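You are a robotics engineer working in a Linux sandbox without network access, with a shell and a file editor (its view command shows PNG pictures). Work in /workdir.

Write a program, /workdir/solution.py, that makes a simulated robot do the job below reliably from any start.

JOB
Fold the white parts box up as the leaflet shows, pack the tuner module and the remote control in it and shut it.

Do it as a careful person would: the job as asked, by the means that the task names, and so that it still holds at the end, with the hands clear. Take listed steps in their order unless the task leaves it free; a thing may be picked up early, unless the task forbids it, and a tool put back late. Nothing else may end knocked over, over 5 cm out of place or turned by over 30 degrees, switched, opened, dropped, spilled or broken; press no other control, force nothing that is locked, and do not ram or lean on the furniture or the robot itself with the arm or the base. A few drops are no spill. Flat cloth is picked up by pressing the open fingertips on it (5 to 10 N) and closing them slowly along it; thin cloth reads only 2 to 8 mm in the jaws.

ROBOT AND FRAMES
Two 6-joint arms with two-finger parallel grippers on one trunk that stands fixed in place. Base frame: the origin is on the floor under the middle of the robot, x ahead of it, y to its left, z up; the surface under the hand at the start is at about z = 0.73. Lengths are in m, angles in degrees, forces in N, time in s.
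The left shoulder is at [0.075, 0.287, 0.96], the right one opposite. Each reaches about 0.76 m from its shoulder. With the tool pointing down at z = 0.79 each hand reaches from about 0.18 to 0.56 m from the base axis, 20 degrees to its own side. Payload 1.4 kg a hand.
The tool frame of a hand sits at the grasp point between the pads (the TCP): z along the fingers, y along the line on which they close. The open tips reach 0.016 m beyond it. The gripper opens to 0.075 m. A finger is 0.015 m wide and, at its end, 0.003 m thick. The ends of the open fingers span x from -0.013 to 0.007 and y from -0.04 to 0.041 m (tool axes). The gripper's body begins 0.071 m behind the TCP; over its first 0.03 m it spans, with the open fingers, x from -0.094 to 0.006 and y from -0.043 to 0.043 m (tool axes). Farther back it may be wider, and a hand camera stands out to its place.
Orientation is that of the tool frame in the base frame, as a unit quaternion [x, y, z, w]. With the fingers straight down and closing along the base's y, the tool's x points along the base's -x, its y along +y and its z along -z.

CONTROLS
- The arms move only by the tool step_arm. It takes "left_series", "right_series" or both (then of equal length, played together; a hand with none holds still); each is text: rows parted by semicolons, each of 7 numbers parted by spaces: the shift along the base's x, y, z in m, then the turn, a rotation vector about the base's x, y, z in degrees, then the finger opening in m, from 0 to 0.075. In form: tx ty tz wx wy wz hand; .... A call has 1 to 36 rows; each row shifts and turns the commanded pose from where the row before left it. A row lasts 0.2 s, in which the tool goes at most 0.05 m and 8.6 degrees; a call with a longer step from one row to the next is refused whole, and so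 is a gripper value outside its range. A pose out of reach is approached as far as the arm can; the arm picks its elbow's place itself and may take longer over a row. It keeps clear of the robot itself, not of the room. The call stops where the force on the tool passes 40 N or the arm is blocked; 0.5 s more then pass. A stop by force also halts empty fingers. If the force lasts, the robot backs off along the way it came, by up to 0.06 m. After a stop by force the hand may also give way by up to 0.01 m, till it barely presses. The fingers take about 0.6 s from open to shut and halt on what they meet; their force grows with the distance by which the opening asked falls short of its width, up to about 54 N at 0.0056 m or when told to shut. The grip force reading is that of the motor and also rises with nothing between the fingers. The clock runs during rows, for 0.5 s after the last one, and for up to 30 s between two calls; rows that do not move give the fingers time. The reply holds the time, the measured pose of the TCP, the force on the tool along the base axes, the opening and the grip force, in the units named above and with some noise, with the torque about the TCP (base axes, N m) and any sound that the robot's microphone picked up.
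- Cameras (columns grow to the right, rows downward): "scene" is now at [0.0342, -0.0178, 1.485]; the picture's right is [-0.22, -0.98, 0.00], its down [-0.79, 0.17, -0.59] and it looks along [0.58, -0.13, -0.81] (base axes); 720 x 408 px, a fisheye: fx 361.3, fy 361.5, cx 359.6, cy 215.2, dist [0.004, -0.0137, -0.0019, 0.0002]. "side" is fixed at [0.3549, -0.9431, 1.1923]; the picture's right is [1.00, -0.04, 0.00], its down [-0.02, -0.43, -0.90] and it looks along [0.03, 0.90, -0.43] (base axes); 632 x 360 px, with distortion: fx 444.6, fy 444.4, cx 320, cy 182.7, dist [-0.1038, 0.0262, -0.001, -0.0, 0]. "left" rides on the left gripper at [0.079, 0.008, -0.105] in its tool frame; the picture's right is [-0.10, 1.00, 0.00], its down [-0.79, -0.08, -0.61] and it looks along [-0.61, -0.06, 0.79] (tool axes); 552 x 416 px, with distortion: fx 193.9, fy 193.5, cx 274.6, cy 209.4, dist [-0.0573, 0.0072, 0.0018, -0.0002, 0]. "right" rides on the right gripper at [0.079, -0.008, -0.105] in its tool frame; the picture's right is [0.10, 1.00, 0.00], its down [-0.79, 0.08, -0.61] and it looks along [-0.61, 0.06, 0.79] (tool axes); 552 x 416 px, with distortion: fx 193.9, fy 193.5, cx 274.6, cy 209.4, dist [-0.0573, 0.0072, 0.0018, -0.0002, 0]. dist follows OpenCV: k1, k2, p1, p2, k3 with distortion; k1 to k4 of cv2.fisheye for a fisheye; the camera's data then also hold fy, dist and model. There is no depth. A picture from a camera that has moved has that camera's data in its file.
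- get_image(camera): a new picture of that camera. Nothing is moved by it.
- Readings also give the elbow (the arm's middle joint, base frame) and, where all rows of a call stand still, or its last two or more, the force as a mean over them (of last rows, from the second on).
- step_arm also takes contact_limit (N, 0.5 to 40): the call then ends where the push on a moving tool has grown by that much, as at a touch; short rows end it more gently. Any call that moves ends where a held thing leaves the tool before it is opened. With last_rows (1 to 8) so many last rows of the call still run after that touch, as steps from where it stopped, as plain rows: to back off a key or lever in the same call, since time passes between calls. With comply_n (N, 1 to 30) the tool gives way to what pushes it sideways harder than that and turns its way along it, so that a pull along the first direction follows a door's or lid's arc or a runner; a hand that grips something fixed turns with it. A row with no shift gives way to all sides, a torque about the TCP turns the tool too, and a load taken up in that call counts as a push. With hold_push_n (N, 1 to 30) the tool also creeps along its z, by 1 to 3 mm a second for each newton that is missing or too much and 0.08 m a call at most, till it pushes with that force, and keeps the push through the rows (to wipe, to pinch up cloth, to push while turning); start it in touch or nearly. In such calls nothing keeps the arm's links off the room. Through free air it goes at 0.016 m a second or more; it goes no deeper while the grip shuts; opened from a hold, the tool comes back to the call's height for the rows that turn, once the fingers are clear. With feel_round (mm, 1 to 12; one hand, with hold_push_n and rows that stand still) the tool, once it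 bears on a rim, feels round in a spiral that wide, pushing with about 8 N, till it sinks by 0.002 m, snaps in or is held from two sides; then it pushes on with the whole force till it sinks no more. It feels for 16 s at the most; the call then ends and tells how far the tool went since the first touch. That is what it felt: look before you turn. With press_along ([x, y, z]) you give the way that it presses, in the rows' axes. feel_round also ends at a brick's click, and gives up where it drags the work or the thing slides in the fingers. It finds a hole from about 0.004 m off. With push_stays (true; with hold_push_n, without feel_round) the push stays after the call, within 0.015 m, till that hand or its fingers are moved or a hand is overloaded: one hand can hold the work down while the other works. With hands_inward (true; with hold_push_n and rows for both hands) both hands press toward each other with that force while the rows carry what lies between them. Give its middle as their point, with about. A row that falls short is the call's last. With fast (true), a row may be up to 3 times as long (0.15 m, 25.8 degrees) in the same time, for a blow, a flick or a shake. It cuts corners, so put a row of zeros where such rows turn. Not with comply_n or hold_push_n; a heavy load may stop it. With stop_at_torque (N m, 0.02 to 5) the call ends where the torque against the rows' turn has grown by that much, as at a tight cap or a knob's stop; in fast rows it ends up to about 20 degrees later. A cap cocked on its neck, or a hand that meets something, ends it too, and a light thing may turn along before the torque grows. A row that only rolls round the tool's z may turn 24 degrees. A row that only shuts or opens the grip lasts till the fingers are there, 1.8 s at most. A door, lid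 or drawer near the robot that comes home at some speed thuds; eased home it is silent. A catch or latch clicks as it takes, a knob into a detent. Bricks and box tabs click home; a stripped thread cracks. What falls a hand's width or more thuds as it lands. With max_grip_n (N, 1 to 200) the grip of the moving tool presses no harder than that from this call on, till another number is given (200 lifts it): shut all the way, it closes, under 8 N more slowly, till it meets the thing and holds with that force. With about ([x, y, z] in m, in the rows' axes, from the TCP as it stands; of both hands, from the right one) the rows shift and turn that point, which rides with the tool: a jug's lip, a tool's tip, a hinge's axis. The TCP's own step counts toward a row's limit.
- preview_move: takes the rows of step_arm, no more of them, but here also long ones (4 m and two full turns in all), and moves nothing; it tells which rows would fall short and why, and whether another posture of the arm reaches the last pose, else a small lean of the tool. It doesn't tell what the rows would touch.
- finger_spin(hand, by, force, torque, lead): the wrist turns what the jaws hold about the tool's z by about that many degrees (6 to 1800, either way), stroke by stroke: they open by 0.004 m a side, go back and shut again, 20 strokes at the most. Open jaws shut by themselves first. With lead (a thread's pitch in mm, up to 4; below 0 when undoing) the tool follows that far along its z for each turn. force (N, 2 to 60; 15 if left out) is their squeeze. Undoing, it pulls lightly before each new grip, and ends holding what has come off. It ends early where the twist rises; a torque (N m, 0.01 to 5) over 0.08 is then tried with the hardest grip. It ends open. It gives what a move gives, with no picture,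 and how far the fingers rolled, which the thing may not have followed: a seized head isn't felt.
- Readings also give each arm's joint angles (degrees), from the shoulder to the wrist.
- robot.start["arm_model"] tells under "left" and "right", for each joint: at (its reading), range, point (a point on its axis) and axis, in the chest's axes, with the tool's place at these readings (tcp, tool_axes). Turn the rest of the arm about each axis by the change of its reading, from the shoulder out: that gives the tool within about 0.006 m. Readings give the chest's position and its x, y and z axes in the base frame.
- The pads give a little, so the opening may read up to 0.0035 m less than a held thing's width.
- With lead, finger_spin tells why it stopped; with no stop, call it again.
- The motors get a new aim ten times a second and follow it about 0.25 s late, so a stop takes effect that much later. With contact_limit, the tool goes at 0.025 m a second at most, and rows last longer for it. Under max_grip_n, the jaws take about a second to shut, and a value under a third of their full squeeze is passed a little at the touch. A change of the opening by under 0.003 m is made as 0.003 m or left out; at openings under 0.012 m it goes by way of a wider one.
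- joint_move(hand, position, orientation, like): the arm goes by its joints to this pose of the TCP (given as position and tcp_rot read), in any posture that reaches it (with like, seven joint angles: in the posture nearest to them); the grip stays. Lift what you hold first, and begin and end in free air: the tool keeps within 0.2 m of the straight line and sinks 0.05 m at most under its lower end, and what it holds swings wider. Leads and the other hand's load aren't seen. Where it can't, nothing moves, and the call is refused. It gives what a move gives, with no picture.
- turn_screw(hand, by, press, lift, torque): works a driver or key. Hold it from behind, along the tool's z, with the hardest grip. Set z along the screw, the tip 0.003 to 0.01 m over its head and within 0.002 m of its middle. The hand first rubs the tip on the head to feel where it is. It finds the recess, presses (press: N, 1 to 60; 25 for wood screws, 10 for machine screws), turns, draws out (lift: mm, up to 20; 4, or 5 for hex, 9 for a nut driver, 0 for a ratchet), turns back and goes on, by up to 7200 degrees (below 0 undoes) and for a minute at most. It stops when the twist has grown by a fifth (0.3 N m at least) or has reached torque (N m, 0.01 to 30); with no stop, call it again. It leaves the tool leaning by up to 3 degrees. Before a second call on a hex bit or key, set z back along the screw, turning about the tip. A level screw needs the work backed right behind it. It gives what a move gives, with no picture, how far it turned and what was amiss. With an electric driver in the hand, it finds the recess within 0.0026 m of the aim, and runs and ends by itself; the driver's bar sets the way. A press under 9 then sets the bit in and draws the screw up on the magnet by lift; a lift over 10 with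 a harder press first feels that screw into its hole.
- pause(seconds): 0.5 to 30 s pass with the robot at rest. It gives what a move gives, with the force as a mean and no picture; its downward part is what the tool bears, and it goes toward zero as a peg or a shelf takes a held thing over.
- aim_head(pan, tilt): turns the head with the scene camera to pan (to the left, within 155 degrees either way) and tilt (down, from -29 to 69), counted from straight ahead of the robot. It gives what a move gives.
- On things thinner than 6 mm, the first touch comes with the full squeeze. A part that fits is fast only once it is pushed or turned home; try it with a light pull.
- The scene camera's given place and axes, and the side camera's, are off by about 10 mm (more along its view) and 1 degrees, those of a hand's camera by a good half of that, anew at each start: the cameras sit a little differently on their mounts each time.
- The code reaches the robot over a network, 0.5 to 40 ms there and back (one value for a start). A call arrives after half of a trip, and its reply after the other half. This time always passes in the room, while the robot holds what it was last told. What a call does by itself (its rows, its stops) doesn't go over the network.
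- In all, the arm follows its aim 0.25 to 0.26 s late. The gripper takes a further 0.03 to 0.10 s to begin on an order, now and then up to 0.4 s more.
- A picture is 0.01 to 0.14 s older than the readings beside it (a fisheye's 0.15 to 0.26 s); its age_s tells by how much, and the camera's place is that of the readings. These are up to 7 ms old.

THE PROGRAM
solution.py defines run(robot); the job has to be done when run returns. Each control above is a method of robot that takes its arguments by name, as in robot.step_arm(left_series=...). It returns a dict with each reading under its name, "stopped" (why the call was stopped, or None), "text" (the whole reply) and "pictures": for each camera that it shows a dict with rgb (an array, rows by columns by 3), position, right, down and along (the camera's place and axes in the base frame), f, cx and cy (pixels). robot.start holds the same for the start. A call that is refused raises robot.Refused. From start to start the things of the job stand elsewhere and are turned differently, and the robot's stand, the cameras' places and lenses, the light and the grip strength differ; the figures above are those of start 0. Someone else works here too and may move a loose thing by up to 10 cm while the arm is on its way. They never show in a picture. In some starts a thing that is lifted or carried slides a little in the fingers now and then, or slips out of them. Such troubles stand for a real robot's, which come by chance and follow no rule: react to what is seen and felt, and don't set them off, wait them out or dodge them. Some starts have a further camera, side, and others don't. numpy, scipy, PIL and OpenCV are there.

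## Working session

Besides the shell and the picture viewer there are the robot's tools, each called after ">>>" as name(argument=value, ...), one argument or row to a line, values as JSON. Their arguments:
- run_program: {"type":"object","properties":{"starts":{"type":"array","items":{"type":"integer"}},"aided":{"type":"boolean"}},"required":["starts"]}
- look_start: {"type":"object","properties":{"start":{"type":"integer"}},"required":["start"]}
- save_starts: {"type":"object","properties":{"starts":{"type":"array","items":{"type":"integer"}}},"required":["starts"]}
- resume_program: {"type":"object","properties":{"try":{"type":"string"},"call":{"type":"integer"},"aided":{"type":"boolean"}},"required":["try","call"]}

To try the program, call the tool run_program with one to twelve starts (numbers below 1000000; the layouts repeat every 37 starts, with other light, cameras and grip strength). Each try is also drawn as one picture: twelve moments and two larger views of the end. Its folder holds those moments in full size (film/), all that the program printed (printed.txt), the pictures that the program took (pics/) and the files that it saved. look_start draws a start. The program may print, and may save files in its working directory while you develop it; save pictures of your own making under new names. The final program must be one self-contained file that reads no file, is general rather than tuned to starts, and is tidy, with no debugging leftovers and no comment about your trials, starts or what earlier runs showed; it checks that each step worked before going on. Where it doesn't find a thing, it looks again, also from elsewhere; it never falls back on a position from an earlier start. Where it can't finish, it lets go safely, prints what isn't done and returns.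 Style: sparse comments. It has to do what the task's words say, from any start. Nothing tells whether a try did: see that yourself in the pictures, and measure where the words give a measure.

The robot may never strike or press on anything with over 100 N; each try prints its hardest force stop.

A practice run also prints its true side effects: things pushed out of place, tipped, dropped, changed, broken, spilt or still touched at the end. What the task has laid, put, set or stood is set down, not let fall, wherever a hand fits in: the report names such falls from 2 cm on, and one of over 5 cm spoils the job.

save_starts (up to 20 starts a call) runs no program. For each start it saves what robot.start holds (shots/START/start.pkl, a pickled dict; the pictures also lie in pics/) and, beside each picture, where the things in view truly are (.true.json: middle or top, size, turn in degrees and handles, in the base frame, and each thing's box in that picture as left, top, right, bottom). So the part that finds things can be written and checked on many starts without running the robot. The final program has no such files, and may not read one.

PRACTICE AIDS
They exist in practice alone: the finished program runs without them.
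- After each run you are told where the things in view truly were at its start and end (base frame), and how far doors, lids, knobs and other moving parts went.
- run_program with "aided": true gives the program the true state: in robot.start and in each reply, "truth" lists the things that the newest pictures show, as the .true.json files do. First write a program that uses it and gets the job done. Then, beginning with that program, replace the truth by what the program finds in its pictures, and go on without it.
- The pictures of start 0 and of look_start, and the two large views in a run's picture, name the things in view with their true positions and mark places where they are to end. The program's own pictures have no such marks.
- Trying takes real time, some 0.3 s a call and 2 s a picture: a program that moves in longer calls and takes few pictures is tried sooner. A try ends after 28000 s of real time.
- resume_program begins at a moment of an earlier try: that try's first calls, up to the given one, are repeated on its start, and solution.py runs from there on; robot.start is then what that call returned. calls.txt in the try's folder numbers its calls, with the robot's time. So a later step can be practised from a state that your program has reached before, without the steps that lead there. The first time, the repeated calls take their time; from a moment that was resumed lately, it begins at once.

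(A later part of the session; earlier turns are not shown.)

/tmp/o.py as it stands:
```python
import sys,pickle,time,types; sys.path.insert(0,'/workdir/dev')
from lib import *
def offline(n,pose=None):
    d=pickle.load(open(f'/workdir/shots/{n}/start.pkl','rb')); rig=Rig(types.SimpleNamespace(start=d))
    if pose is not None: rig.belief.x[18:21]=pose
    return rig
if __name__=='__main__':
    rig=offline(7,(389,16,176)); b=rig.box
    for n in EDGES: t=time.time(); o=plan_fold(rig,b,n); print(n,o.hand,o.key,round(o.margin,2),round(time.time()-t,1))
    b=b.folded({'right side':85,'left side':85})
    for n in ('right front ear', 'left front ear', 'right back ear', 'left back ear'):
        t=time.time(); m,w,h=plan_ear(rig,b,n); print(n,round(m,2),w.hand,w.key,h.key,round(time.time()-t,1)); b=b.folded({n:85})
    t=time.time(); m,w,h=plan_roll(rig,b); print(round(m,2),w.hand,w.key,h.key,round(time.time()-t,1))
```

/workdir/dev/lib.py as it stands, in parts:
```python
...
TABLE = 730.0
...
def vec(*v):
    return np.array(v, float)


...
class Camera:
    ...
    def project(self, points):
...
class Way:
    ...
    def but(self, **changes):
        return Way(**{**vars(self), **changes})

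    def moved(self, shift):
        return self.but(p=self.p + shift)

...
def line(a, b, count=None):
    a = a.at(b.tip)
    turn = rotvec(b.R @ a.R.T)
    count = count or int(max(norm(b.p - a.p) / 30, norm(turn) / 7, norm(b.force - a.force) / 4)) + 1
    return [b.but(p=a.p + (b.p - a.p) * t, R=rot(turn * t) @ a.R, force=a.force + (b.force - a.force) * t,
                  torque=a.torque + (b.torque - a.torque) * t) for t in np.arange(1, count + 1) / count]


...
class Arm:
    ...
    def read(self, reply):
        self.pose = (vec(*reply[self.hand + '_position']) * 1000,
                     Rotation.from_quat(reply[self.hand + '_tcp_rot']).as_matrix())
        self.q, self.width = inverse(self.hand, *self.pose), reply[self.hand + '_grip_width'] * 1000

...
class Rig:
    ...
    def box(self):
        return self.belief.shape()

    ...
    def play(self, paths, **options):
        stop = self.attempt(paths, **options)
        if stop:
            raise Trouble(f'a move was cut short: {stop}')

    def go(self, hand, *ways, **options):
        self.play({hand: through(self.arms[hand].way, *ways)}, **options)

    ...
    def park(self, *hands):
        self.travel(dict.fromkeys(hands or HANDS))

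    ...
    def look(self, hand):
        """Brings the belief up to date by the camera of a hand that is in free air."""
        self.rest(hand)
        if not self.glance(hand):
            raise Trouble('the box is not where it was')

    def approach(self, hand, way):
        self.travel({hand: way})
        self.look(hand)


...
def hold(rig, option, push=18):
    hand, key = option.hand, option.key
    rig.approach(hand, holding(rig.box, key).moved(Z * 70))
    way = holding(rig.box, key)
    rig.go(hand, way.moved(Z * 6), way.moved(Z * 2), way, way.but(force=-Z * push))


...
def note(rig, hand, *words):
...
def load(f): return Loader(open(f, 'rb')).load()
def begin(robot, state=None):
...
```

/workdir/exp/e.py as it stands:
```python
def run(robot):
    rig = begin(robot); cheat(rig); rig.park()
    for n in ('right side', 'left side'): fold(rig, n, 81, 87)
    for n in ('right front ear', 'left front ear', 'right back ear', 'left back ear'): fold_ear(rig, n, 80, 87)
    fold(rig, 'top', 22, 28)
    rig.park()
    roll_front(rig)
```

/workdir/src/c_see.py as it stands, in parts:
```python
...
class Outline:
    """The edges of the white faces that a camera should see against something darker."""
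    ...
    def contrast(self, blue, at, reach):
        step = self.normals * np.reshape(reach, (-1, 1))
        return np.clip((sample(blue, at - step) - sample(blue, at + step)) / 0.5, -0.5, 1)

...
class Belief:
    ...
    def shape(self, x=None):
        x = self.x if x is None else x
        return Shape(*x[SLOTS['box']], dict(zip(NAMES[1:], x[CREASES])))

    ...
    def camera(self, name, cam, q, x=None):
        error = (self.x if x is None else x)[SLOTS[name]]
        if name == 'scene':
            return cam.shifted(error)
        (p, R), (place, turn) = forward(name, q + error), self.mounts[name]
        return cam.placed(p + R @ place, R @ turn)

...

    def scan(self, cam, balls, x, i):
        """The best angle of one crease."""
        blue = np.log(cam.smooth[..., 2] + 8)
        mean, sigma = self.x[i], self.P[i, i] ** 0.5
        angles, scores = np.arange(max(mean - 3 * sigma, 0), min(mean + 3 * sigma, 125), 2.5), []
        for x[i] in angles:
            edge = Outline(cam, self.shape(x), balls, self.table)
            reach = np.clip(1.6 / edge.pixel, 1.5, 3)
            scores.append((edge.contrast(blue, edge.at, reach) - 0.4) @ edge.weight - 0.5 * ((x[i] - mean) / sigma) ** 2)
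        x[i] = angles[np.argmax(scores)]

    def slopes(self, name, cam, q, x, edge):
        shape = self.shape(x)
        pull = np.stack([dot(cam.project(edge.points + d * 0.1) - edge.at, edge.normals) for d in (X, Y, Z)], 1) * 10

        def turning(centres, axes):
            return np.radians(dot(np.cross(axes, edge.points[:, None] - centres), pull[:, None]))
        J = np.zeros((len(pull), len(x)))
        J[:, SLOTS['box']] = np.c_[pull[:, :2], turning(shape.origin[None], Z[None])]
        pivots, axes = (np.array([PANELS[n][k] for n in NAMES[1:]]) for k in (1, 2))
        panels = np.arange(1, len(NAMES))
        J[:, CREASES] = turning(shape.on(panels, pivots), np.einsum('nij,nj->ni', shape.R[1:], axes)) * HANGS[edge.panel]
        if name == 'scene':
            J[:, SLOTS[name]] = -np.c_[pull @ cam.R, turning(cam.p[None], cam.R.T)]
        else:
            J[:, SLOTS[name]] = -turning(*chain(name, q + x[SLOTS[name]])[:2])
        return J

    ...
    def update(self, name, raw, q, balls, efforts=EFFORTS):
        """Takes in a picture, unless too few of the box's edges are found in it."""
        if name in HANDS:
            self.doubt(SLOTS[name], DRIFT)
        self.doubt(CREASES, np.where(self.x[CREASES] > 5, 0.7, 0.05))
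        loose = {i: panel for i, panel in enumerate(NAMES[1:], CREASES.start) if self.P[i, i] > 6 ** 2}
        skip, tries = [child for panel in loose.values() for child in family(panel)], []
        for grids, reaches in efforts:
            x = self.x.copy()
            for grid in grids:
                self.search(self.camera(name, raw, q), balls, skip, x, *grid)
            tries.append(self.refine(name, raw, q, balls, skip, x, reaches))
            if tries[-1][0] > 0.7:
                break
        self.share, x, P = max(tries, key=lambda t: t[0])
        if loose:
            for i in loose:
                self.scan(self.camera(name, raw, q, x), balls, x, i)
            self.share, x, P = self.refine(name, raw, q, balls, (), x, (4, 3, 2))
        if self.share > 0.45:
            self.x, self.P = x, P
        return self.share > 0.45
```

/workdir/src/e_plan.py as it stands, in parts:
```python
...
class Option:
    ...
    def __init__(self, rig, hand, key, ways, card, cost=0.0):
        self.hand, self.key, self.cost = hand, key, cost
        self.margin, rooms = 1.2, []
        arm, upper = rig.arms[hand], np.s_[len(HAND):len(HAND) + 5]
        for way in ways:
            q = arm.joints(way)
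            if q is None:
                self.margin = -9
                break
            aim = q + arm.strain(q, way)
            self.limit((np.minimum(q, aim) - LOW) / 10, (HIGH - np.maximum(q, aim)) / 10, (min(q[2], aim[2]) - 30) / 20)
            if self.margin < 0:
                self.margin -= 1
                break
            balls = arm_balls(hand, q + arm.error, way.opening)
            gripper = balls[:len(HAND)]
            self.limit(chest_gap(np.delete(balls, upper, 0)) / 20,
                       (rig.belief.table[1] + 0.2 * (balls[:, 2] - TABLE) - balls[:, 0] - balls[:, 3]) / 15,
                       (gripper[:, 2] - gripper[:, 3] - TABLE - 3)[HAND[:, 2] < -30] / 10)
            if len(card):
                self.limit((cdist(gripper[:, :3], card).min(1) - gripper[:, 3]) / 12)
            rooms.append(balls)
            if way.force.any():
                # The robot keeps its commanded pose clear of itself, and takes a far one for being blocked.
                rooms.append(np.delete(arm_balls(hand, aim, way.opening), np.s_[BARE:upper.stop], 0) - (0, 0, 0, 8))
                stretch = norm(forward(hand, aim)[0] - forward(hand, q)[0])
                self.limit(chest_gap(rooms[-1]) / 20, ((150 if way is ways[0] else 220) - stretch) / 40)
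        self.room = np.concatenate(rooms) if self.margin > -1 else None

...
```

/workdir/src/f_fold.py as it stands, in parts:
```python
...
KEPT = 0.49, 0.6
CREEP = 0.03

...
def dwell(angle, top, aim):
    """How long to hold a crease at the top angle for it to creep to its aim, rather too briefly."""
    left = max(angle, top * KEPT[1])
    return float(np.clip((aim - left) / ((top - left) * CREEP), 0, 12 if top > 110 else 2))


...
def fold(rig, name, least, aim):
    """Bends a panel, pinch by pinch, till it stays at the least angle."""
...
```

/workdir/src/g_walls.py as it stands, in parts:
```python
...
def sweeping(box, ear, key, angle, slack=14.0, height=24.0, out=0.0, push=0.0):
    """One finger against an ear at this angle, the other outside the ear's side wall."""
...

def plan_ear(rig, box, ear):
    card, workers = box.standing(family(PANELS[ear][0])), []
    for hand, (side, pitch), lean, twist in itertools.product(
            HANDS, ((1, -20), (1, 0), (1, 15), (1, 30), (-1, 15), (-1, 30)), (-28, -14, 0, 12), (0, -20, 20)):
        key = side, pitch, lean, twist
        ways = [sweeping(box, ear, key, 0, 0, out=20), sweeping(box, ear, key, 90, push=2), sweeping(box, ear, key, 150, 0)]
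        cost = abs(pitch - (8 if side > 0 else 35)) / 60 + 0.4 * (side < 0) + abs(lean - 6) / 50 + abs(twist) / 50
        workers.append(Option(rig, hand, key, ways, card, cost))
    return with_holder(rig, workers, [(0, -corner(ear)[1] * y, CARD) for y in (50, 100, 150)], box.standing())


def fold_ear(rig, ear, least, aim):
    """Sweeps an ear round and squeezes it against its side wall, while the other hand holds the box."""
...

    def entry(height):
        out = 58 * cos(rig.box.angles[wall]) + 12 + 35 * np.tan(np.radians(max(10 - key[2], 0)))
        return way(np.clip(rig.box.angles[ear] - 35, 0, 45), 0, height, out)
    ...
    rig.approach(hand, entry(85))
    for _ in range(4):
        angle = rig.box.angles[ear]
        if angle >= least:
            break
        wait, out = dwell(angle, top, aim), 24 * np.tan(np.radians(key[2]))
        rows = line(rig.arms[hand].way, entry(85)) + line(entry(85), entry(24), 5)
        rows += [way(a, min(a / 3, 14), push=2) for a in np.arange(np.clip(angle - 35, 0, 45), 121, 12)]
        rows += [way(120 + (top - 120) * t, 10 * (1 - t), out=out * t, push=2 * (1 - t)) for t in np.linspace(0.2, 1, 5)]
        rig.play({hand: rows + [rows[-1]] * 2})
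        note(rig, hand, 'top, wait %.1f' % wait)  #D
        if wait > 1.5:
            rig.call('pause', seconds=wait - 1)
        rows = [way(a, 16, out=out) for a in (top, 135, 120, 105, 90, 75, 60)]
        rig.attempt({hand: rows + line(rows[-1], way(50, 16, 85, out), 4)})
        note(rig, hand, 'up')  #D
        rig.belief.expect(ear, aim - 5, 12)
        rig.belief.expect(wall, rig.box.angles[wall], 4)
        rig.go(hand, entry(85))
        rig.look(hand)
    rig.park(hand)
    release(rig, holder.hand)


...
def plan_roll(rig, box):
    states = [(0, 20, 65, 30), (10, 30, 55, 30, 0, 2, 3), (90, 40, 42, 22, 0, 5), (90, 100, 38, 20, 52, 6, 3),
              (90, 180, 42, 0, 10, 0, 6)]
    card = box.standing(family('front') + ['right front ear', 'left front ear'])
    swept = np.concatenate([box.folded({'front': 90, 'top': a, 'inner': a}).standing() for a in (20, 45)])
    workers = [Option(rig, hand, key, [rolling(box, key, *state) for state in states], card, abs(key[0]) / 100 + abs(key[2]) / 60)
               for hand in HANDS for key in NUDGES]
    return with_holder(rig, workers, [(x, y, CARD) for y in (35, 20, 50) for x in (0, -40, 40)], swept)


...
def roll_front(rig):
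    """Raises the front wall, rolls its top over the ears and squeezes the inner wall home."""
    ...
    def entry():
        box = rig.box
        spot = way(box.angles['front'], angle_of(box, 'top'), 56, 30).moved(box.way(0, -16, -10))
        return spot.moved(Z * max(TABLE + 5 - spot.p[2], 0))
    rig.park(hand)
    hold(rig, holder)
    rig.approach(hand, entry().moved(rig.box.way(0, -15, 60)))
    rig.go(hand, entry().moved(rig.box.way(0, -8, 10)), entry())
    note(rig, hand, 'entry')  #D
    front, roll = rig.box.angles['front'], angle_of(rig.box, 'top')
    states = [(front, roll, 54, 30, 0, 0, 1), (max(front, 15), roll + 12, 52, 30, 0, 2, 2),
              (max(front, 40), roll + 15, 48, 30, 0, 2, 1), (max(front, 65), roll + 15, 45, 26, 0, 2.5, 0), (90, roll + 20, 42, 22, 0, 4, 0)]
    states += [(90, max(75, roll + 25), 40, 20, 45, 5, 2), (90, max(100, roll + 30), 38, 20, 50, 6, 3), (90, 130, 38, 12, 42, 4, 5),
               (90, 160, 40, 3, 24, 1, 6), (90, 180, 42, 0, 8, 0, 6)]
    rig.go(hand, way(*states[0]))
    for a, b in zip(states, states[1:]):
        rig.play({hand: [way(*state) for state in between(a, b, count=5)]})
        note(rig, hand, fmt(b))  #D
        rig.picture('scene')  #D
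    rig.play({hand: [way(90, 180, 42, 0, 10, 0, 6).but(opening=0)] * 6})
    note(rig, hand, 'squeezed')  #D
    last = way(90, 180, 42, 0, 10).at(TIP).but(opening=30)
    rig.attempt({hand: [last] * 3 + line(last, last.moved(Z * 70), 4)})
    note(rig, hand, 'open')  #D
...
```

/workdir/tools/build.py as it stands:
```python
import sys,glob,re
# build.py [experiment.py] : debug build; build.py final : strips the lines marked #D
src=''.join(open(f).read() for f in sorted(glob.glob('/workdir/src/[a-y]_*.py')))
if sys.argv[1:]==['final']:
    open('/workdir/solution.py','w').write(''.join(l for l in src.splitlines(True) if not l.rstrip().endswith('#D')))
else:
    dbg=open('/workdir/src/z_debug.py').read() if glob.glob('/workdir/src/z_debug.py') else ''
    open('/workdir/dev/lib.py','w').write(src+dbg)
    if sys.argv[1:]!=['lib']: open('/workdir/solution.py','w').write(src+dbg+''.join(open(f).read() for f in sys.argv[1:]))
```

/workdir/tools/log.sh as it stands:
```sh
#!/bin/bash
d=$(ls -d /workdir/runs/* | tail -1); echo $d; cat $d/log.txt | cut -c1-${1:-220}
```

```bash
cd /workdir; cat > /tmp/v.py <<'EOF'
from o import *
ims=[]
for n in (7,12):
    d=pickle.load(open(f'/workdir/shots/{n}/start.pkl','rb')); row=[]
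    for c in ('scene','side'):
        cam=Camera(d['pictures'][c]); im=cam.rgb[...,::-1].copy()
        for x in (500,550,600,650,700):
            P=np.array([(x,y,TABLE) for y in range(-400,600,10)],float); at=cam.project(P).astype(np.int32)
            cv2.polylines(im,[at],False,(0,0,255) if x==600 else (255,0,0),1)
        row.append(im[:360])
    ims.append(np.hstack(row))
cv2.imwrite('/workdir/view/m.png',np.vstack(ims))
EOF
cd /tmp; python v.py
```

```text
(no output)
```

View /workdir/view/m.png

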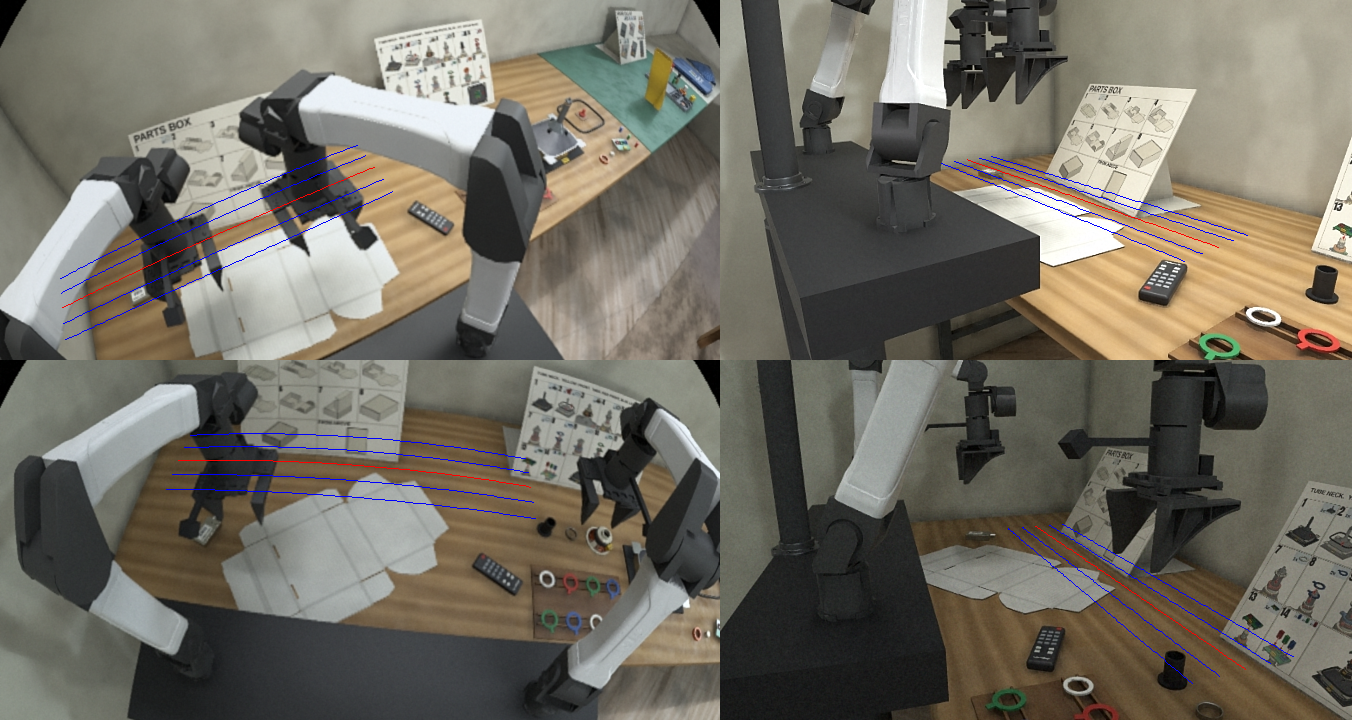

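```bash
cd /workdir; sed -i 's/table\[1\] + 0.2 \*/table[1] + 0.35 */' src/e_plan.py; sed -i 's/rig = begin(robot); cheat(rig); rig.park()/rig = begin(robot); cheat(rig); rig.belief.table = 200, 612; rig.park()/' exp/e.py; sed -i 's/b=rig.box$/b=rig.box; rig.belief.table=200,612/' /tmp/o.py; python tools/build.py exp/e.py; python /tmp/o.py | head -6
```

```text
top left [0, 1, 0] 1.2 0.0
flap right [0, -1, 0] 1.2 0.1
right side right [0, 1, 25] 0.98 0.1
left side left [45, -1, -12] 0.98 0.1
right wing right [10, 1, 0] 0.56 0.1
left wing right [0, 1, 0] 1.1 0.1
```

>>> run_program(
  starts=[7],
  aided=true,
)

```text
start 7: the program ran to its end; ended at 626 s after 395 calls; force stops 0; side effects: none; picture: runs/030_start7/film.png
truly, at the start (base frame, m): white parts box middle [0.389, 0.016, 0.731], turned 176.0 degrees; tuner module middle [0.52, 0.301, 0.738], turned 4.0 degrees; white parts box inside top [0.389, 0.014, 0.733], turned 176.0 degrees; remote control middle [0.381, -0.438, 0.738], turned 114.0 degrees; white parts box right front ear middle [0.271, 0.122, 0.731], turned to -0.0 degrees (shut 90.0, open 0.0); white parts box front wall middle [0.396, 0.116, 0.731], turned to -0.0 degrees (shut 90.0, open 0.0); white parts box right side middle [0.263, 0.025, 0.731], turned to -0.0 degrees (shut 90.0, open 0.0); white parts box wall top middle [0.398, 0.149, 0.731], turned to -0.0 degrees (shut 90.0, open 0.0); white parts box inner wall middle [0.401, 0.181, 0.731], turned to -0.0 degrees (shut 90.0, open 0.0); white parts box right lid wing middle [0.261, -0.175, 0.731], turned to 0.0 degrees (shut 90.0, open 0.0); white parts box right back ear middle [0.257, -0.072, 0.731], turned to 0.0 degrees (shut 90.0, open 0.0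); white parts box lid middle [0.375, -0.18, 0.731], turned to -0.0 degrees (shut 90.0, open 0.0); white parts box back wall middle [0.381, -0.085, 0.731], turned to -0.0 degrees (shut 90.0, open 0.0); white parts box lid flap middle [0.368, -0.27, 0.731], turned to -0.0 degrees (shut 90.0, open 0.0); white parts box left front ear middle [0.521, 0.104, 0.731], turned to -0.0 degrees (shut 90.0, open 0.0); white parts box left side middle [0.514, 0.007, 0.731], turned to 0.0 degrees (shut 90.0, open 0.0)
truly, at the end (base frame, m): white parts box middle [0.425, 0.016, 0.731], turned -178.0 degrees; tuner module middle [0.52, 0.301, 0.738], turned 4.0 degrees; white parts box inside top [0.425, 0.015, 0.733], turned -178.0 degrees; remote control middle [0.381, -0.438, 0.738], turned 114.0 degrees; white parts box right side middle [0.323, 0.014, 0.76], turned to 79.5 degrees (shut 90.0, open 0.0); white parts box right back ear middle [0.326, -0.084, 0.76], turned to 0.7 degrees (shut 90.0, open 0.0); white parts box back wall middle [0.428, -0.084, 0.732], turned to 0.1 degrees (shut 90.0, open 0.0); white parts box left back ear middle [0.501, -0.053, 0.766], turned to 84.1 degrees (shut 90.0, open 0.0); white parts box right front ear middle [0.32, 0.111, 0.76], turned to -0.4 degrees (shut 90.0, open 0.0); white parts box left side middle [0.528, 0.019, 0.76], turned to 76.8 degrees (shut 90.0, open 0.0); white parts box front wall middle [0.422, 0.117, 0.732], turned to 0.1 degrees (shut 90.0, open 0.0); white parts box left front ear middle [0.498, 0.091, 0.766], turned to 82.4 degrees (shut 90.0, open 0.0); white parts box lid middle [0.43, -0.18, 0.732], turned to -0.1 degrees (shut 90.0, open 0.0); white parts box wall top middle [0.421, 0.15, 0.732], turned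 to 10.4 degrees (shut 90.0, open 0.0); white parts box right lid wing middle [0.316, -0.186, 0.732], turned to 0.3 degrees (shut 90.0, open 0.0); white parts box inner wall middle [0.42, 0.18, 0.741], turned to 5.7 degrees (shut 90.0, open 0.0)
truly, parts that move: white parts box right front ear turns from 90 (shut) to 0 (open) degrees: -0 at the start, -1.2 to 6 on the way, -0.4 at the end; white parts box front wall turns from 90 (shut) to 0 (open) degrees: -0 at the start, -0.9 to 1.9 on the way, 0.1 at the end; white parts box right side turns from 90 (shut) to 0 (open) degrees: -0 at the start, -0 to 111.4 on the way, 79.5 at the end; white parts box wall top turns from 90 (shut) to 0 (open) degrees: -0 at the start, -0.1 to 32.4 on the way, 10.4 at the end; white parts box inner wall turns from 90 (shut) to 0 (open) degrees: -0 at the start, -0.1 to 19.6 on the way, 5.7 at the end; white parts box right lid wing turns from 90 (shut) to 0 (open) degrees: 0 at the start, 0 to 0.5 on the way, 0.3 at the end; white parts box right back ear turns from 90 (shut) to 0 (open) degrees: 0 at the start, -1.2 to 5.7 on the way, 0.7 at the end; white parts box lid turns from 90 (shut) to 0 (open) degrees: -0 at the start, -0.2 to 0.5 on the way, -0.1 at the end
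```

```bash
cd /workdir; tools/log.sh
```

```text
/workdir/runs/030_start7
1 FOLD right side right [0, 1, 25] 0.98 |
11 pinch from -0 inset 11 top 53 end 63 wait 2.0 | r tip 85 0 58 err -0 0 -2 F 1 1 5 g 75.0 | Rside 23
20 pinch from 23 inset 14 top 79 end 56 wait 2.0 | r tip 83 0 61 err 0 0 1 F 1 1 4 g 74.7 | Rside 38
29 pinch from 38 inset 21 top 145 end 15 wait 0.0 | r tip 75 1 61 err -0 1 1 F 1 0 3 g 75.0 | Rside 65
38 pinch from 65 inset 42 top 145 end 27 wait 0.0 | r tip 54 2 59 err -0 2 -1 F 1 1 5 g 75.0 | Rside 70
47 pinch from 70 inset 47 top 145 end 30 wait 0.0 | r tip 51 -0 58 err 1 -0 -2 F 1 1 4 g 74.5 | Rside 59 | box moved 8 -3 -2 tilt 0
56 pinch from 60 inset 38 top 145 end 25 wait 0.0 | r tip 58 -0 59 err -1 -0 -1 F 1 1 4 g 73.3 | Rside 76
65 pinch from 77 inset 49 top 145 end 32 wait 0.0 | r tip 46 1 58 err -1 1 -2 F 1 1 5 g 74.6 | Rside 78
74 pinch from 78 inset 49 top 145 end 32 wait 0.0 | r tip 48 0 58 err 1 0 -2 F 1 1 5 g 74.7 |
83 pinch from 80 inset 49 top 145 end 32 wait 0.0 | r tip 49 0 60 err 2 0 -0 F 0 1 3 g 74.9 | Rside 80
85 FOLD left side left [45, -1, -12] 1.04 |
96 pinch from -0 inset 11 top 52 end 63 wait 2.0 | l tip -83 -46 53 err 2 -1 -7 F -1 -1 3 g 75.0 | Lside 13
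105 pinch from 14 inset 12 top 67 end 60 wait 2.0 | l tip -82 -45 53 err 2 -0 -7 F -0 -1 3 g 74.6 | Lside 29 | box moved -3 1 1 tilt 0
114 pinch from 29 inset 17 top 89 end 51 wait 2.0 | l tip -77 -48 54 err 3 -3 -6 F -0 -0 3 g 75.0 | Lside 48
123 pinch from 48 inset 28 top 145 end 19 wait 0.0 | l tip -66 -46 56 err 3 -1 -4 F -0 -1 4 g 74.5 | Lside 67
132 pinch from 66 inset 43 top 145 end 28 wait 0.0 | l tip -53 -46 55 err 1 -1 -5 F -0 -1 3 g 74.7 | Lside 70
141 pinch from 70 inset 46 top 145 end 30 wait 0.0 | l tip -47 -46 57 err 3 -1 -3 F -0 -1 3 g 74.7 | Lside 74
150 pinch from 74 inset 49 top 145 end 32 wait 0.0 | l tip -46 -46 58 err 1 -1 -2 F -0 -1 2 g 75.0 | Lside 78 | box moved 3 0 -1 tilt 0
159 pinch from 78 inset 49 top 145 end 32 wait 0.0 | l tip -45 -46 57 err 2 -1 -3 F -0 -1 3 g 75.0 |
   167 >> ['stopped in row 15 (left hand): the held thing left the tool; the commanded pose is now the measured one']
169 pinch from 79 inset 49 top 145 end 32 wait 0.0 | l tip -36 -50 45 err 11 -5 -15 F -2 -0 4 g 75.0 | Lside 80 | box moved 0 -4 0 tilt 0
171 EAR right front ear left (-1, 30, 0, 0) ((0, 50, 3.0), np.float64(-50.0), 10, -90) 1 |
180 top, wait 0.0 | l tip 98 -48 15 err 22 -15 -9 F -3 3 -4 g 26.8 | RFear 6 Rside 111
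181 up | l tip 68 -92 87 err 2 4 2 F 1 -3 5 g 54.1 | RFear 1 Rside 80
   184 VISION left True 0.48 -2.2 0.4 2.2 {'RFear': '81/1'}
185 top, wait 0.0 | l tip 97 -47 16 err 22 -14 -8 F -3 3 -3 g 27.2 | RFear 5 Rside 110
186 up | l tip 68 -92 88 err 1 5 3 F -0 -1 1 g 54.5 | RFear 1 Rside 80 | box moved 4 2 -2 tilt 0
   189 VISION left True 0.50 -3.2 0.3 1.2 {'RFear': '81/1'}
190 top, wait 0.0 | l tip 98 -47 14 err 22 -14 -10 F -2 2 -2 g 27.0 | RFear 6 Rside 110
191 up | l tip 69 -93 87 err 2 3 2 F 0 -2 2 g 54.6 | RFear 1 Rside 80
   194 VISION left True 0.52 -2.6 -0.5 1.1 {'RFear': '81/1'}
195 top, wait 0.0 | l tip 97 -48 16 err 22 -15 -8 F -3 3 -4 g 27.0 | RFear 6 Rside 110 | box moved 3 0 -1 tilt 0
196 up | l tip 67 -93 88 err -0 4 3 F 0 -2 2 g 54.6 | RFear 1 Rside 80
   199 VISION left False 0.45 -2.9 -1.1 2.0 {'RFear': '82/1'}
201 EAR left front ear left (1, 15, -14, 0) ((0, 100, 3.0), np.float64(-90.0), 10, -90) 1 |
209 top, wait 0.0 | l tip -76 -38 25 err -7 -5 1 F -0 2 -4 g 27.3 | LFear 149 Lside 90
210 up | l tip -60 -96 84 err 1 0 -1 F 1 -1 3 g 54.3 | LFear 78 Lside 82
214 top, wait 0.0 | l tip -75 -38 26 err -6 -5 2 F -0 2 -4 g 27.9 | LFear 148 Lside 90
215 up | l tip -60 -96 82 err 1 0 -3 F 1 -2 4 g 54.0 | LFear 83 Lside 82
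220 EAR right back ear right (-1, 30, 0, 0) ((0, -50, 3.0), np.float64(50.0), 10, 45) 1 |
229 top, wait 0.0 | r tip 98 57 13 err 23 25 -11 F -3 -4 -5 g 27.0 | Rside 110 RBear 6 | box moved 3 2 -2 tilt 0
230 up | r tip 68 94 86 err 2 -3 1 F 0 2 3 g 54.0 | Rside 80 RBear 1 | box moved 5 -2 4 tilt 0
   233 VISION right False 0.16 -5.8 1.6 -3.5 {'RBear': '82/1'}
234 top, wait 0.0 | r tip 97 51 14 err 21 18 -10 F -3 -3 -3 g 27.0 | Rside 111 RBear 5
235 up | r tip 68 93 89 err 2 -3 4 F -0 1 2 g 54.2 | Rside 80 RBear 1 | box moved 5 -1 3 tilt 0
   238 VISION right False 0.14 -5.4 1.1 -2.7 {'RBear': '82/1'}
239 top, wait 0.0 | r tip 100 53 13 err 24 20 -11 F -3 -3 -3 g 26.8 | Rside 111 RBear 5
240 up | r tip 70 92 87 err 3 -4 2 F 0 2 4 g 54.3 | Rside 80 RBear 1 | box moved 5 -1 3 tilt 0
   243 VISION right False 0.15 -3.7 1.8 -2.9 {'RBear': '82/1'}
244 top, wait 0.0 | r tip 100 50 14 err 25 17 -10 F -3 -3 -3 g 27.0 | Rside 111 RBear 4
245 up | r tip 70 93 86 err 3 -3 1 F 0 2 4 g 54.0 | Rside 80 RBear 1 | box moved 4 -1 2 tilt 0
   248 VISION right False 0.37 -2.4 1.5 -1.8 {'RBear': '82/1'}
250 EAR left back ear right (-1, 30, 0, 0) ((0, -50, 3.0), np.float64(130.0), 10, -90) 1 |
258 top, wait 0.0 | r tip -76 37 25 err 0 4 1 F -0 -1 -2 g 26.7 | LBear 146
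259 up | r tip -66 96 81 err 1 -0 -4 F -0 1 3 g 54.6 | Lside 77 LBear 79
263 top, wait 0.0 | r tip -76 37 25 err -1 5 1 F 0 -1 -1 g 27.6 | Lside 81 LBear 146
264 up | r tip -65 97 82 err 2 0 -3 F -0 1 4 g 54.5 | Lside 77 LBear 82
268 top, wait 0.0 | r tip -77 36 25 err -1 3 1 F 0 -1 -2 g 27.4 | Lside 80 LBear 148
269 up | r tip -65 97 81 err 2 1 -4 F -0 1 4 g 54.3 | Lside 77 LBear 83
273 top, wait 0.0 | r tip -78 36 27 err -2 3 3 F 0 -1 -2 g 26.9 | Lside 80 LBear 148
274 up | r tip -66 97 83 err 1 1 -2 F -0 1 3 g 54.0 | Lside 77 LBear 84
   277 VISION right True 0.75 1.0 0.3 -0.2 {'LBear': '80/84'}
279 FOLD top left [0, 1, 25] 1.16 |
289 pinch from 2 inset 6 top 32 end 66 wait 2.0 | l tip 0 -125 60 err 0 -0 0 F 1 -1 4 g 74.6 | top 4 inner 2
298 pinch from 5 inset 6 top 35 end 65 wait 2.0 | l tip -1 -124 60 err -1 0 -0 F 1 -1 4 g 75.0 |
307 pinch from 7 inset 6 top 38 end 65 wait 2.0 | l tip 1 -125 58 err 1 -1 -2 F 1 -1 6 g 75.0 | top 6 inner 4 | box moved 0 4 0 tilt 0
   309 VISION left True 0.55 1.4 2.9 1.2 {'roll': '10+10'}
316 pinch from 10 inset 6 top 40 end 65 wait 2.0 | l tip -0 -123 59 err -0 0 -1 F 1 -1 5 g 74.4 |
325 pinch from 12 inset 6 top 42 end 64 wait 2.0 | l tip 1 -124 60 err 1 -1 -0 F 1 -1 5 g 74.6 | top 8
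334 pinch from 13 inset 7 top 44 end 64 wait 2.0 | l tip 1 -123 60 err 1 -0 -0 F 1 -1 4 g 75.0 | inner 6
343 pinch from 15 inset 7 top 47 end 64 wait 0.1 | l tip 1 -123 60 err 1 -0 -0 F 1 -1 5 g 75.0 |
352 pinch from 16 inset 7 top 47 end 64 wait 0.0 | l tip -0 -123 59 err -0 -0 -1 F 1 -1 5 g 75.0 |
361 pinch from 16 inset 7 top 47 end 64 wait 0.0 | l tip 0 -123 61 err 0 -0 1 F 1 -1 4 g 74.7 | | box moved -1 3 1 tilt 0
364 ROLL left (0, 1, 0) ((40, 35, 3.0), np.float64(-130.0), 10, -90) 1 |
372 entry | l tip -0 -206 5 err -0 1 -0 F 0 1 -2 g 0.0 |
374 15 27 52 30 0 2 2 | l tip 3 -167 50 err 3 6 -3 F -0 1 4 g 0.0 | front 2 top 32 inner 20
376 40 30 48 30 0 2 1 | l tip 1 -129 92 err 1 9 4 F 0 0 2 g 0.0 | front 0 top 10 inner 6
378 65 30 45 26 0 2 0 | l tip -0 -84 110 err -0 11 4 F 0 0 -1 g 0.0 |
380 90 35 42 22 0 4 0 | l tip 2 -34 100 err 2 12 -2 F 0 -0 -0 g 0.0 |
382 90 75 40 20 45 5 2 | l tip 5 -25 64 err 5 4 -12 F -0 0 -2 g 45.0 |
384 90 100 38 20 50 6 3 | l tip 8 -33 42 err 8 -4 -17 F -0 -0 -1 g 51.0 |
386 90 130 38 12 42 4 5 | l tip 2 -29 33 err 2 6 -6 F 0 1 -2 g 42.0 |
388 90 160 40 3 24 1 6 | l tip -5 -19 30 err -5 31 7 F 0 -0 -0 g 23.7 |
390 90 180 42 0 8 0 6 | l tip -7 -26 25 err -7 38 8 F 0 0 -0 g 8.2 |
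392 squeezed | l tip -6 -28 23 err -6 35 6 F 0 -0 -1 g 0.0 |
393 open | l tip 0 -70 86 err 0 -1 -2 F -1 -1 3 g 30.0 |
```

```bash
cd /workdir; python - <<'EOF'
s=open('src/c_see.py').read()
a=s.index("    def scan("); b=s.index("    def slopes(")
s=s[:a]+'''    def scan(self, cam, balls, x, i):
        """The best angle of one crease, which may be far from the expected one."""
        blue = np.log(cam.smooth[..., 2] + 8)
        mean, sigma = self.x[i], self.P[i, i] ** 0.5
        angles, scores = np.arange(0, 125, 2.5), []
        for x[i] in angles:
            edge = Outline(cam, self.shape(x), balls, self.table)
            reach = np.clip(1.6 / edge.pixel, 1.5, 3)
            scores.append((edge.contrast(blue, edge.at, reach) - 0.4) @ edge.weight)
        x[i] = angles[np.argmax(scores - np.minimum(0.5 * ((angles - mean) / sigma) ** 2, 3))]

'''+s[b:]
s=s.replace("""                self.scan(self.camera(name, raw, q, x), balls, x, i)
""","""                self.scan(self.camera(name, raw, q, x), balls, x, i)
                self.x[i] = x[i]
""")
open('src/c_see.py','w').write(s)
s=open('src/f_fold.py').read()
s=s.replace("""    left = max(angle, top * KEPT[1])
    return float(np.clip((aim - left) / ((top - left) * CREEP), 0, 12 if top > 110 else 2))
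""","""    left = angle + 4 if angle > 0.42 * top else max(min(top * KEPT[1], top - 25), angle)
    return float(np.clip((aim - left) / ((top - left) * CREEP), 0, 2 if top < aim + 10 else 12))
""").replace("CREEP = 0.03","CREEP = 0.025")
open('src/f_fold.py','w').write(s)
s=open('src/g_walls.py').read()
s=s.replace("def plan_ear(",'''def cracking(box, ear, key, angle, height=14.0, out=0.0, push=0.0):
    """The outer pad against the ear. Pushed any higher, the side wall tips in and the ear jams on the floor."""
    way = sweeping(box, ear, key, angle, 0, height, out, push)
    return way.but(opening=45.0, tip=vec(way.tip[0], -np.sign(way.tip[1]) * 22.5, way.tip[2]))


def plan_ear(''')
s=s.replace("(-28, -14, 0, 12), (0, -20, 20)):","(3, 12), (0, -20, 20)):")
s=s.replace("ways = [sweeping(box, ear, key, 0, 0, out=20), sweeping(box, ear, key, 90, push=2), sweeping(box, ear, key, 150, 0)]",
"ways = [cracking(box, ear, key, 0, out=25), cracking(box, ear, key, 60), sweeping(box, ear, key, 90, push=2),\n                sweeping(box, ear, key, 150, 0)]")
a=s.index("    def entry(height):\n        out = 58"); b=s.index("        rows += [way(120 +")
s=s[:a]+'''    def astride(angle, *state):
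        return cracking(rig.box, ear, key, angle, *state)
    rig.park(hand)
    hold(rig, holder)
    rig.approach(hand, astride(0, 85, 25))
    for _ in range(4):
        angle = rig.box.angles[ear]
        if angle >= least:
            break
        if angle < 30:
            above = astride(angle, 85, 25)
            rig.play({hand: line(rig.arms[hand].way, above) + line(above, astride(angle, 14, 25), 5)
                      + [astride(angle, 14, 12)] + [astride(a, 14, 0, 2) for a in np.linspace(angle, 70, 8)]})
            note(rig, hand, 'cracked')  #D
            rig.go(hand, astride(40), astride(30, 14, 10), astride(30, 85, 10))
        wait, out, start = dwell(angle, top, aim), 24 * np.tan(np.radians(key[2])), np.clip(angle - 35, 0, 45)
        rows = line(rig.arms[hand].way, way(start, 0, 85, 10)) + line(way(start, 0, 85, 10), way(start, 0, 24, 10), 5)
        rows += [way(a, min(a / 3, 14), push=2) for a in np.linspace(start, 120, 10)]
'''+s[b:]
s=s.replace("        rig.go(hand, entry(85))\n","")
s=s.replace("states = [(0, 20, 65, 30), (10, 30, 55, 30, 0, 2, 3),","states = [(0, 12, 70, 40), (15, 27, 46, 40, 0, 3),")
s=s.replace("56, 30).moved(box.way(0, -16, -10))","56, 40).moved(box.way(0, -14, -12))").replace("TABLE + 5 - spot.p[2]","TABLE + 6 - spot.p[2]")
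a=s.index("    states = [(front, roll, 54"); b=s.index("    states += [(90, max(75")
s=s[:a]+'''    states = [(front, roll, 52, 40, 0, 0, 0), (max(front, 15), roll + 12, 46, 40, 0, 2.5, 0),
              (max(front, 45), roll + 15, 43, 35, 0, 2.5, 0), (max(front, 70), roll + 18, 42, 28, 0, 3, 0), (90, roll + 20, 42, 22, 0, 4, 0)]
'''+s[b:]
s=s.replace("    rig.go(hand, way(*states[0]))\n","    rig.go(hand, entry().moved(rig.box.way(0, 14)))\n")
open('src/g_walls.py','w').write(s)
EOF
cat > exp/e.py <<'EOF'
def run(robot):
    rig = begin(robot, ('030_start7', 169)); rig.look('left')
    for n in ('right front ear', 'left front ear', 'right back ear', 'left back ear'): fold_ear(rig, n, 80, 87)
    fold(rig, 'top', 12, 20)
    rig.park()
    roll_front(rig)
EOF
python tools/build.py exp/e.py; python /tmp/o.py | tail -5
```

```text
right front ear 1 left (-1, 30, 3, 0) ((0, 50, 3.0), np.float64(-50.0), 10, -90) 0.4
left front ear 1 left (1, 15, 3, 0) ((0, 100, 3.0), np.float64(-90.0), 10, 45) 0.2
right back ear 1 right (-1, 30, 3, 0) ((0, -50, 3.0), np.float64(50.0), 10, 90) 0.4
left back ear 1 right (-1, 30, 3, 0) ((0, -50, 3.0), np.float64(130.0), 10, -90) 0.2
1 left (0, 1, 0) ((0, 35, 3.0), np.float64(-90.0), 25, 45) 0.8
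```

>>> resume_program(
  try="030_start7",
  call=169,
  aided=true,
)

```text
start 7: the program ran to its end; ended at 540 s after 140 calls; force stops 0; side effects: none; picture: runs/031_start7/film.png
truly, at the start (base frame, m): white parts box middle [0.389, 0.016, 0.731], turned 176.0 degrees; tuner module middle [0.52, 0.301, 0.738], turned 4.0 degrees; white parts box inside top [0.389, 0.014, 0.733], turned 176.0 degrees; remote control middle [0.381, -0.438, 0.738], turned 114.0 degrees; white parts box right front ear middle [0.271, 0.122, 0.731], turned to -0.0 degrees (shut 90.0, open 0.0); white parts box front wall middle [0.396, 0.116, 0.731], turned to -0.0 degrees (shut 90.0, open 0.0); white parts box right side middle [0.263, 0.025, 0.731], turned to -0.0 degrees (shut 90.0, open 0.0); white parts box wall top middle [0.398, 0.149, 0.731], turned to -0.0 degrees (shut 90.0, open 0.0); white parts box inner wall middle [0.401, 0.181, 0.731], turned to -0.0 degrees (shut 90.0, open 0.0); white parts box right lid wing middle [0.261, -0.175, 0.731], turned to 0.0 degrees (shut 90.0, open 0.0); white parts box right back ear middle [0.257, -0.072, 0.731], turned to 0.0 degrees (shut 90.0, open 0.0); white parts box lid middle [0.375, -0.18, 0.731], turned to -0.0 degrees (shut 90.0, open 0.0); white parts box back wall middle [0.381, -0.085, 0.731], turned to -0.0 degrees (shut 90.0, open 0.0); white parts box lid flap middle [0.368, -0.27, 0.731], turned to -0.0 degrees (shut 90.0, open 0.0); white parts box left front ear middle [0.521, 0.104, 0.731], turned to -0.0 degrees (shut 90.0, open 0.0); white parts box left side middle [0.514, 0.007, 0.731], turned to 0.0 degrees (shut 90.0, open 0.0)
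truly, at the end (base frame, m): white parts box middle [0.396, 0.014, 0.731], turned 174.0 degrees; tuner module middle [0.52, 0.301, 0.738], turned 4.0 degrees; white parts box inside top [0.396, 0.012, 0.733], turned 174.0 degrees; remote control middle [0.381, -0.438, 0.738], turned 114.0 degrees; white parts box left back ear middle [0.466, -0.065, 0.768], turned to 83.7 degrees (shut 90.0, open 0.0); white parts box right back ear middle [0.312, -0.05, 0.768], turned to 84.3 degrees (shut 90.0, open 0.0); white parts box back wall middle [0.386, -0.087, 0.732], turned to 0.0 degrees (shut 90.0, open 0.0); white parts box left side middle [0.501, 0.003, 0.759], turned to 72.4 degrees (shut 90.0, open 0.0); white parts box right side middle [0.291, 0.024, 0.759], turned to 71.7 degrees (shut 90.0, open 0.0); white parts box front wall middle [0.404, 0.101, 0.756], turned to 56.4 degrees (shut 90.0, open 0.0); white parts box inner wall middle [0.406, 0.115, 0.815], turned to 8.7 degrees (shut 90.0, open 0.0); white parts box left front ear middle [0.48, 0.076, 0.768], turned to 86.1 degrees (shut 90.0, open 0.0); white parts box right front ear middle [0.325, 0.092, 0.768], turned to 83.3 degrees (shut 90.0, open 0.0); white parts box wall top middle [0.406, 0.117, 0.783], turned to 29.6 degrees (shut 90.0, open 0.0); white parts box lid middle [0.377, -0.182, 0.732], turned to -0.1 degrees (shut 90.0, open 0.0); white parts box left lid wing middle [0.49, -0.196, 0.732], turned to 0.2 degrees (shut 90.0, open 0.0)
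truly, parts that move: white parts box right front ear turns from 90 (shut) to 0 (open) degrees: -0 at the start, -1.2 to 145.2 on the way, 83.3 at the end; white parts box front wall turns from 90 (shut) to 0 (open) degrees: -0 at the start, -0.1 to 100 on the way, 56.4 at the end; white parts box right side turns from 90 (shut) to 0 (open) degrees: -0 at the start, -0 to 92.1 on the way, 71.7 at the end; white parts box wall top turns from 90 (shut) to 0 (open) degrees: -0 at the start, -0.1 to 53.2 on the way, 29.6 at the end; white parts box inner wall turns from 90 (shut) to 0 (open) degrees: -0 at the start, -0.1 to 23.2 on the way, 8.7 at the end; white parts box right lid wing turns from 90 (shut) to 0 (open) degrees: 0 at the start, 0 to 0.5 on the way, 0.4 at the end; white parts box right back ear turns from 90 (shut) to 0 (open) degrees: 0 at the start, -1.2 to 146.1 on the way, 84.3 at the end; white parts box lid turns from 90 (shut) to 0 (open) degrees: -0 at the start, -0.3 to 0.1 on the way, -0.1 at the end
```

```bash
cd /workdir; tools/log.sh
```

```text
/workdir/runs/031_start7
   171 VISION left True 0.75 3.1 9.6 1.6 {}
171 EAR right front ear left (-1, 30, 3, 0) ((0, 50, 3.0), np.float64(-50.0), 10, -90) 1 | Lside 80 | box moved 0 -4 0 tilt 0
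180 cracked | l tip 65 -89 13 err 6 -5 -1 F -2 4 -3 g 45.1 | RFear 66 Rside 92
182 top, wait 0.0 | l tip 77 -37 22 err 0 -4 -2 F -1 2 -4 g 27.2 | RFear 145 Rside 83
183 up | l tip 68 -98 85 err -0 -2 -0 F 1 -1 5 g 54.3 | RFear 75 Rside 75
   185 VISION left True 0.58 0.3 -0.3 0.8 {'RFear': '87/75'}
186 top, wait 4.4 | l tip 78 -36 22 err 1 -4 -2 F -1 2 -4 g 26.7 | RFear 144 Rside 82
188 up | l tip 68 -96 87 err 0 1 2 F 1 -1 4 g 53.7 | RFear 83 Rside 76
   190 VISION left True 0.57 -0.1 0.4 0.4 {'RFear': '90/83'}
192 EAR left front ear left (1, 15, 3, 0) ((0, 100, 3.0), np.float64(-90.0), 10, 45) 1 |
200 cracked | l tip -56 -79 13 err 3 5 -1 F 0 2 -1 g 44.7 | LFear 76
202 top, wait 0.0 | l tip -77 -34 25 err -0 -1 1 F 0 1 -1 g 27.6 | LFear 148
203 up | l tip -66 -97 83 err 2 -1 -2 F -0 -2 3 g 54.0 | LFear 77 Lside 78
206 top, wait 3.7 | l tip -78 -34 26 err -1 -1 2 F 0 1 -2 g 26.9 | LFear 148
208 up | l tip -67 -96 82 err 2 0 -3 F -0 -2 3 g 54.0 | LFear 86
212 EAR right back ear right (-1, 30, 3, 0) ((0, -50, 3.0), np.float64(90.0), 10, 45) 1 |
221 cracked | r tip 58 80 15 err -1 -4 1 F -0 -1 -1 g 44.9 | Rside 92 RBear 82
223 top, wait 0.0 | r tip 78 36 22 err 1 4 -2 F -0 -1 -3 g 26.9 | Rside 81 RBear 146
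224 up | r tip 68 95 86 err 0 -1 1 F 1 2 5 g 54.3 | Rside 74 RBear 76
227 top, wait 4.8 | r tip 78 36 21 err 1 4 -3 F -0 -1 -2 g 26.9 | Rside 83 RBear 146
229 up | r tip 67 95 87 err -1 -1 2 F 1 1 4 g 54.3 | Rside 75 RBear 84
233 EAR left back ear right (-1, 30, 3, 0) ((0, -50, 3.0), np.float64(130.0), 10, -90) 1 |
241 cracked | r tip -56 82 12 err 3 -2 -2 F 0 -2 -0 g 45.0 | Lside 92 LBear 80
243 top, wait 0.0 | r tip -77 37 24 err 0 4 0 F 0 -1 -1 g 26.5 | Lside 80 LBear 146
244 up | r tip -68 98 81 err -0 1 -4 F -0 1 3 g 53.7 | Lside 76 LBear 77
   246 VISION right True 0.76 0.1 -0.1 0.9 {'LBear': '70/77'}
247 top, wait 3.4 | r tip -78 37 25 err -1 4 1 F 0 -1 -2 g 26.9 | LBear 147
249 up | r tip -66 98 83 err 2 1 -2 F -0 1 4 g 53.8 | LBear 84
253 FOLD top left [0, 1, 25] 1.2 |
265 pinch from 0 inset 6 top 30 end 66 wait 12.0 | l tip -0 -124 59 err -0 0 -1 F 2 -1 6 g 75.0 | top 5 inner 3 | box moved -1 3 0 tilt 0
275 pinch from 8 inset 6 top 39 end 65 wait 9.6 | l tip 2 -125 59 err 2 -1 -1 F 2 -1 5 g 75.0 |
278 ROLL left (0, 1, 0) ((0, 35, 3.0), np.float64(-90.0), 25, 45) 0.97 |
   285 VISION left False 0.41 -1.2 1.7 0.7 {}
286 entry | l tip 0 -206 5 err 0 -1 -1 F 0 2 -2 g 0.0 |
288 15 23 46 40 0 2 0 | l tip 2 -173 49 err 2 -2 2 F 0 4 1 g 0.0 | front 11 top 18 inner 15
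290 45 26 43 35 0 2 0 | l tip 0 -129 92 err 0 2 4 F 0 3 -1 g 0.0 | front 42 top 21
292 70 29 42 28 0 3 0 | l tip -1 -81 108 err -1 6 3 F 0 2 -1 g 0.0 | front 73 top 17 inner 13
294 90 31 42 22 0 4 0 | l tip 1 -43 103 err 1 6 -0 F 0 2 -3 g 0.0 | RFear 97 front 92 LFear 98
296 90 75 40 20 45 5 2 | l tip 0 -17 82 err 0 12 6 F -0 1 -6 g 45.4 | RFear 111 front 95 top 40 inner 23 LFear 110
298 90 100 38 20 50 6 3 | l tip -1 -17 81 err -1 12 23 F -2 2 -11 g 50.4 | RFear 112 top 44 inner 19 LFear 112
300 90 130 38 12 42 4 5 | l tip -1 -18 74 err -1 17 35 F -1 4 -15 g 42.0 | RFear 122 front 96 top 49 LFear 120
302 90 160 40 3 24 1 6 | l tip -1 -26 65 err -1 24 42 F -2 5 -17 g 23.7 | RFear 138 front 100 top 51 LFear 136 Lside 74
304 90 180 42 0 8 0 6 | l tip -1 -28 64 err -1 36 47 F -2 4 -18 g 8.8 | LFear 138
306 squeezed | l tip -3 -25 64 err -3 38 46 F -2 3 -18 g 0.0 | RFear 140 top 53 LFear 140
307 open | l tip -2 -66 91 err -2 4 3 F -0 -1 1 g 30.0 | RFear 84 front 76 Rside 72 top 51 inner 16 LFear 86 Lside 72
```

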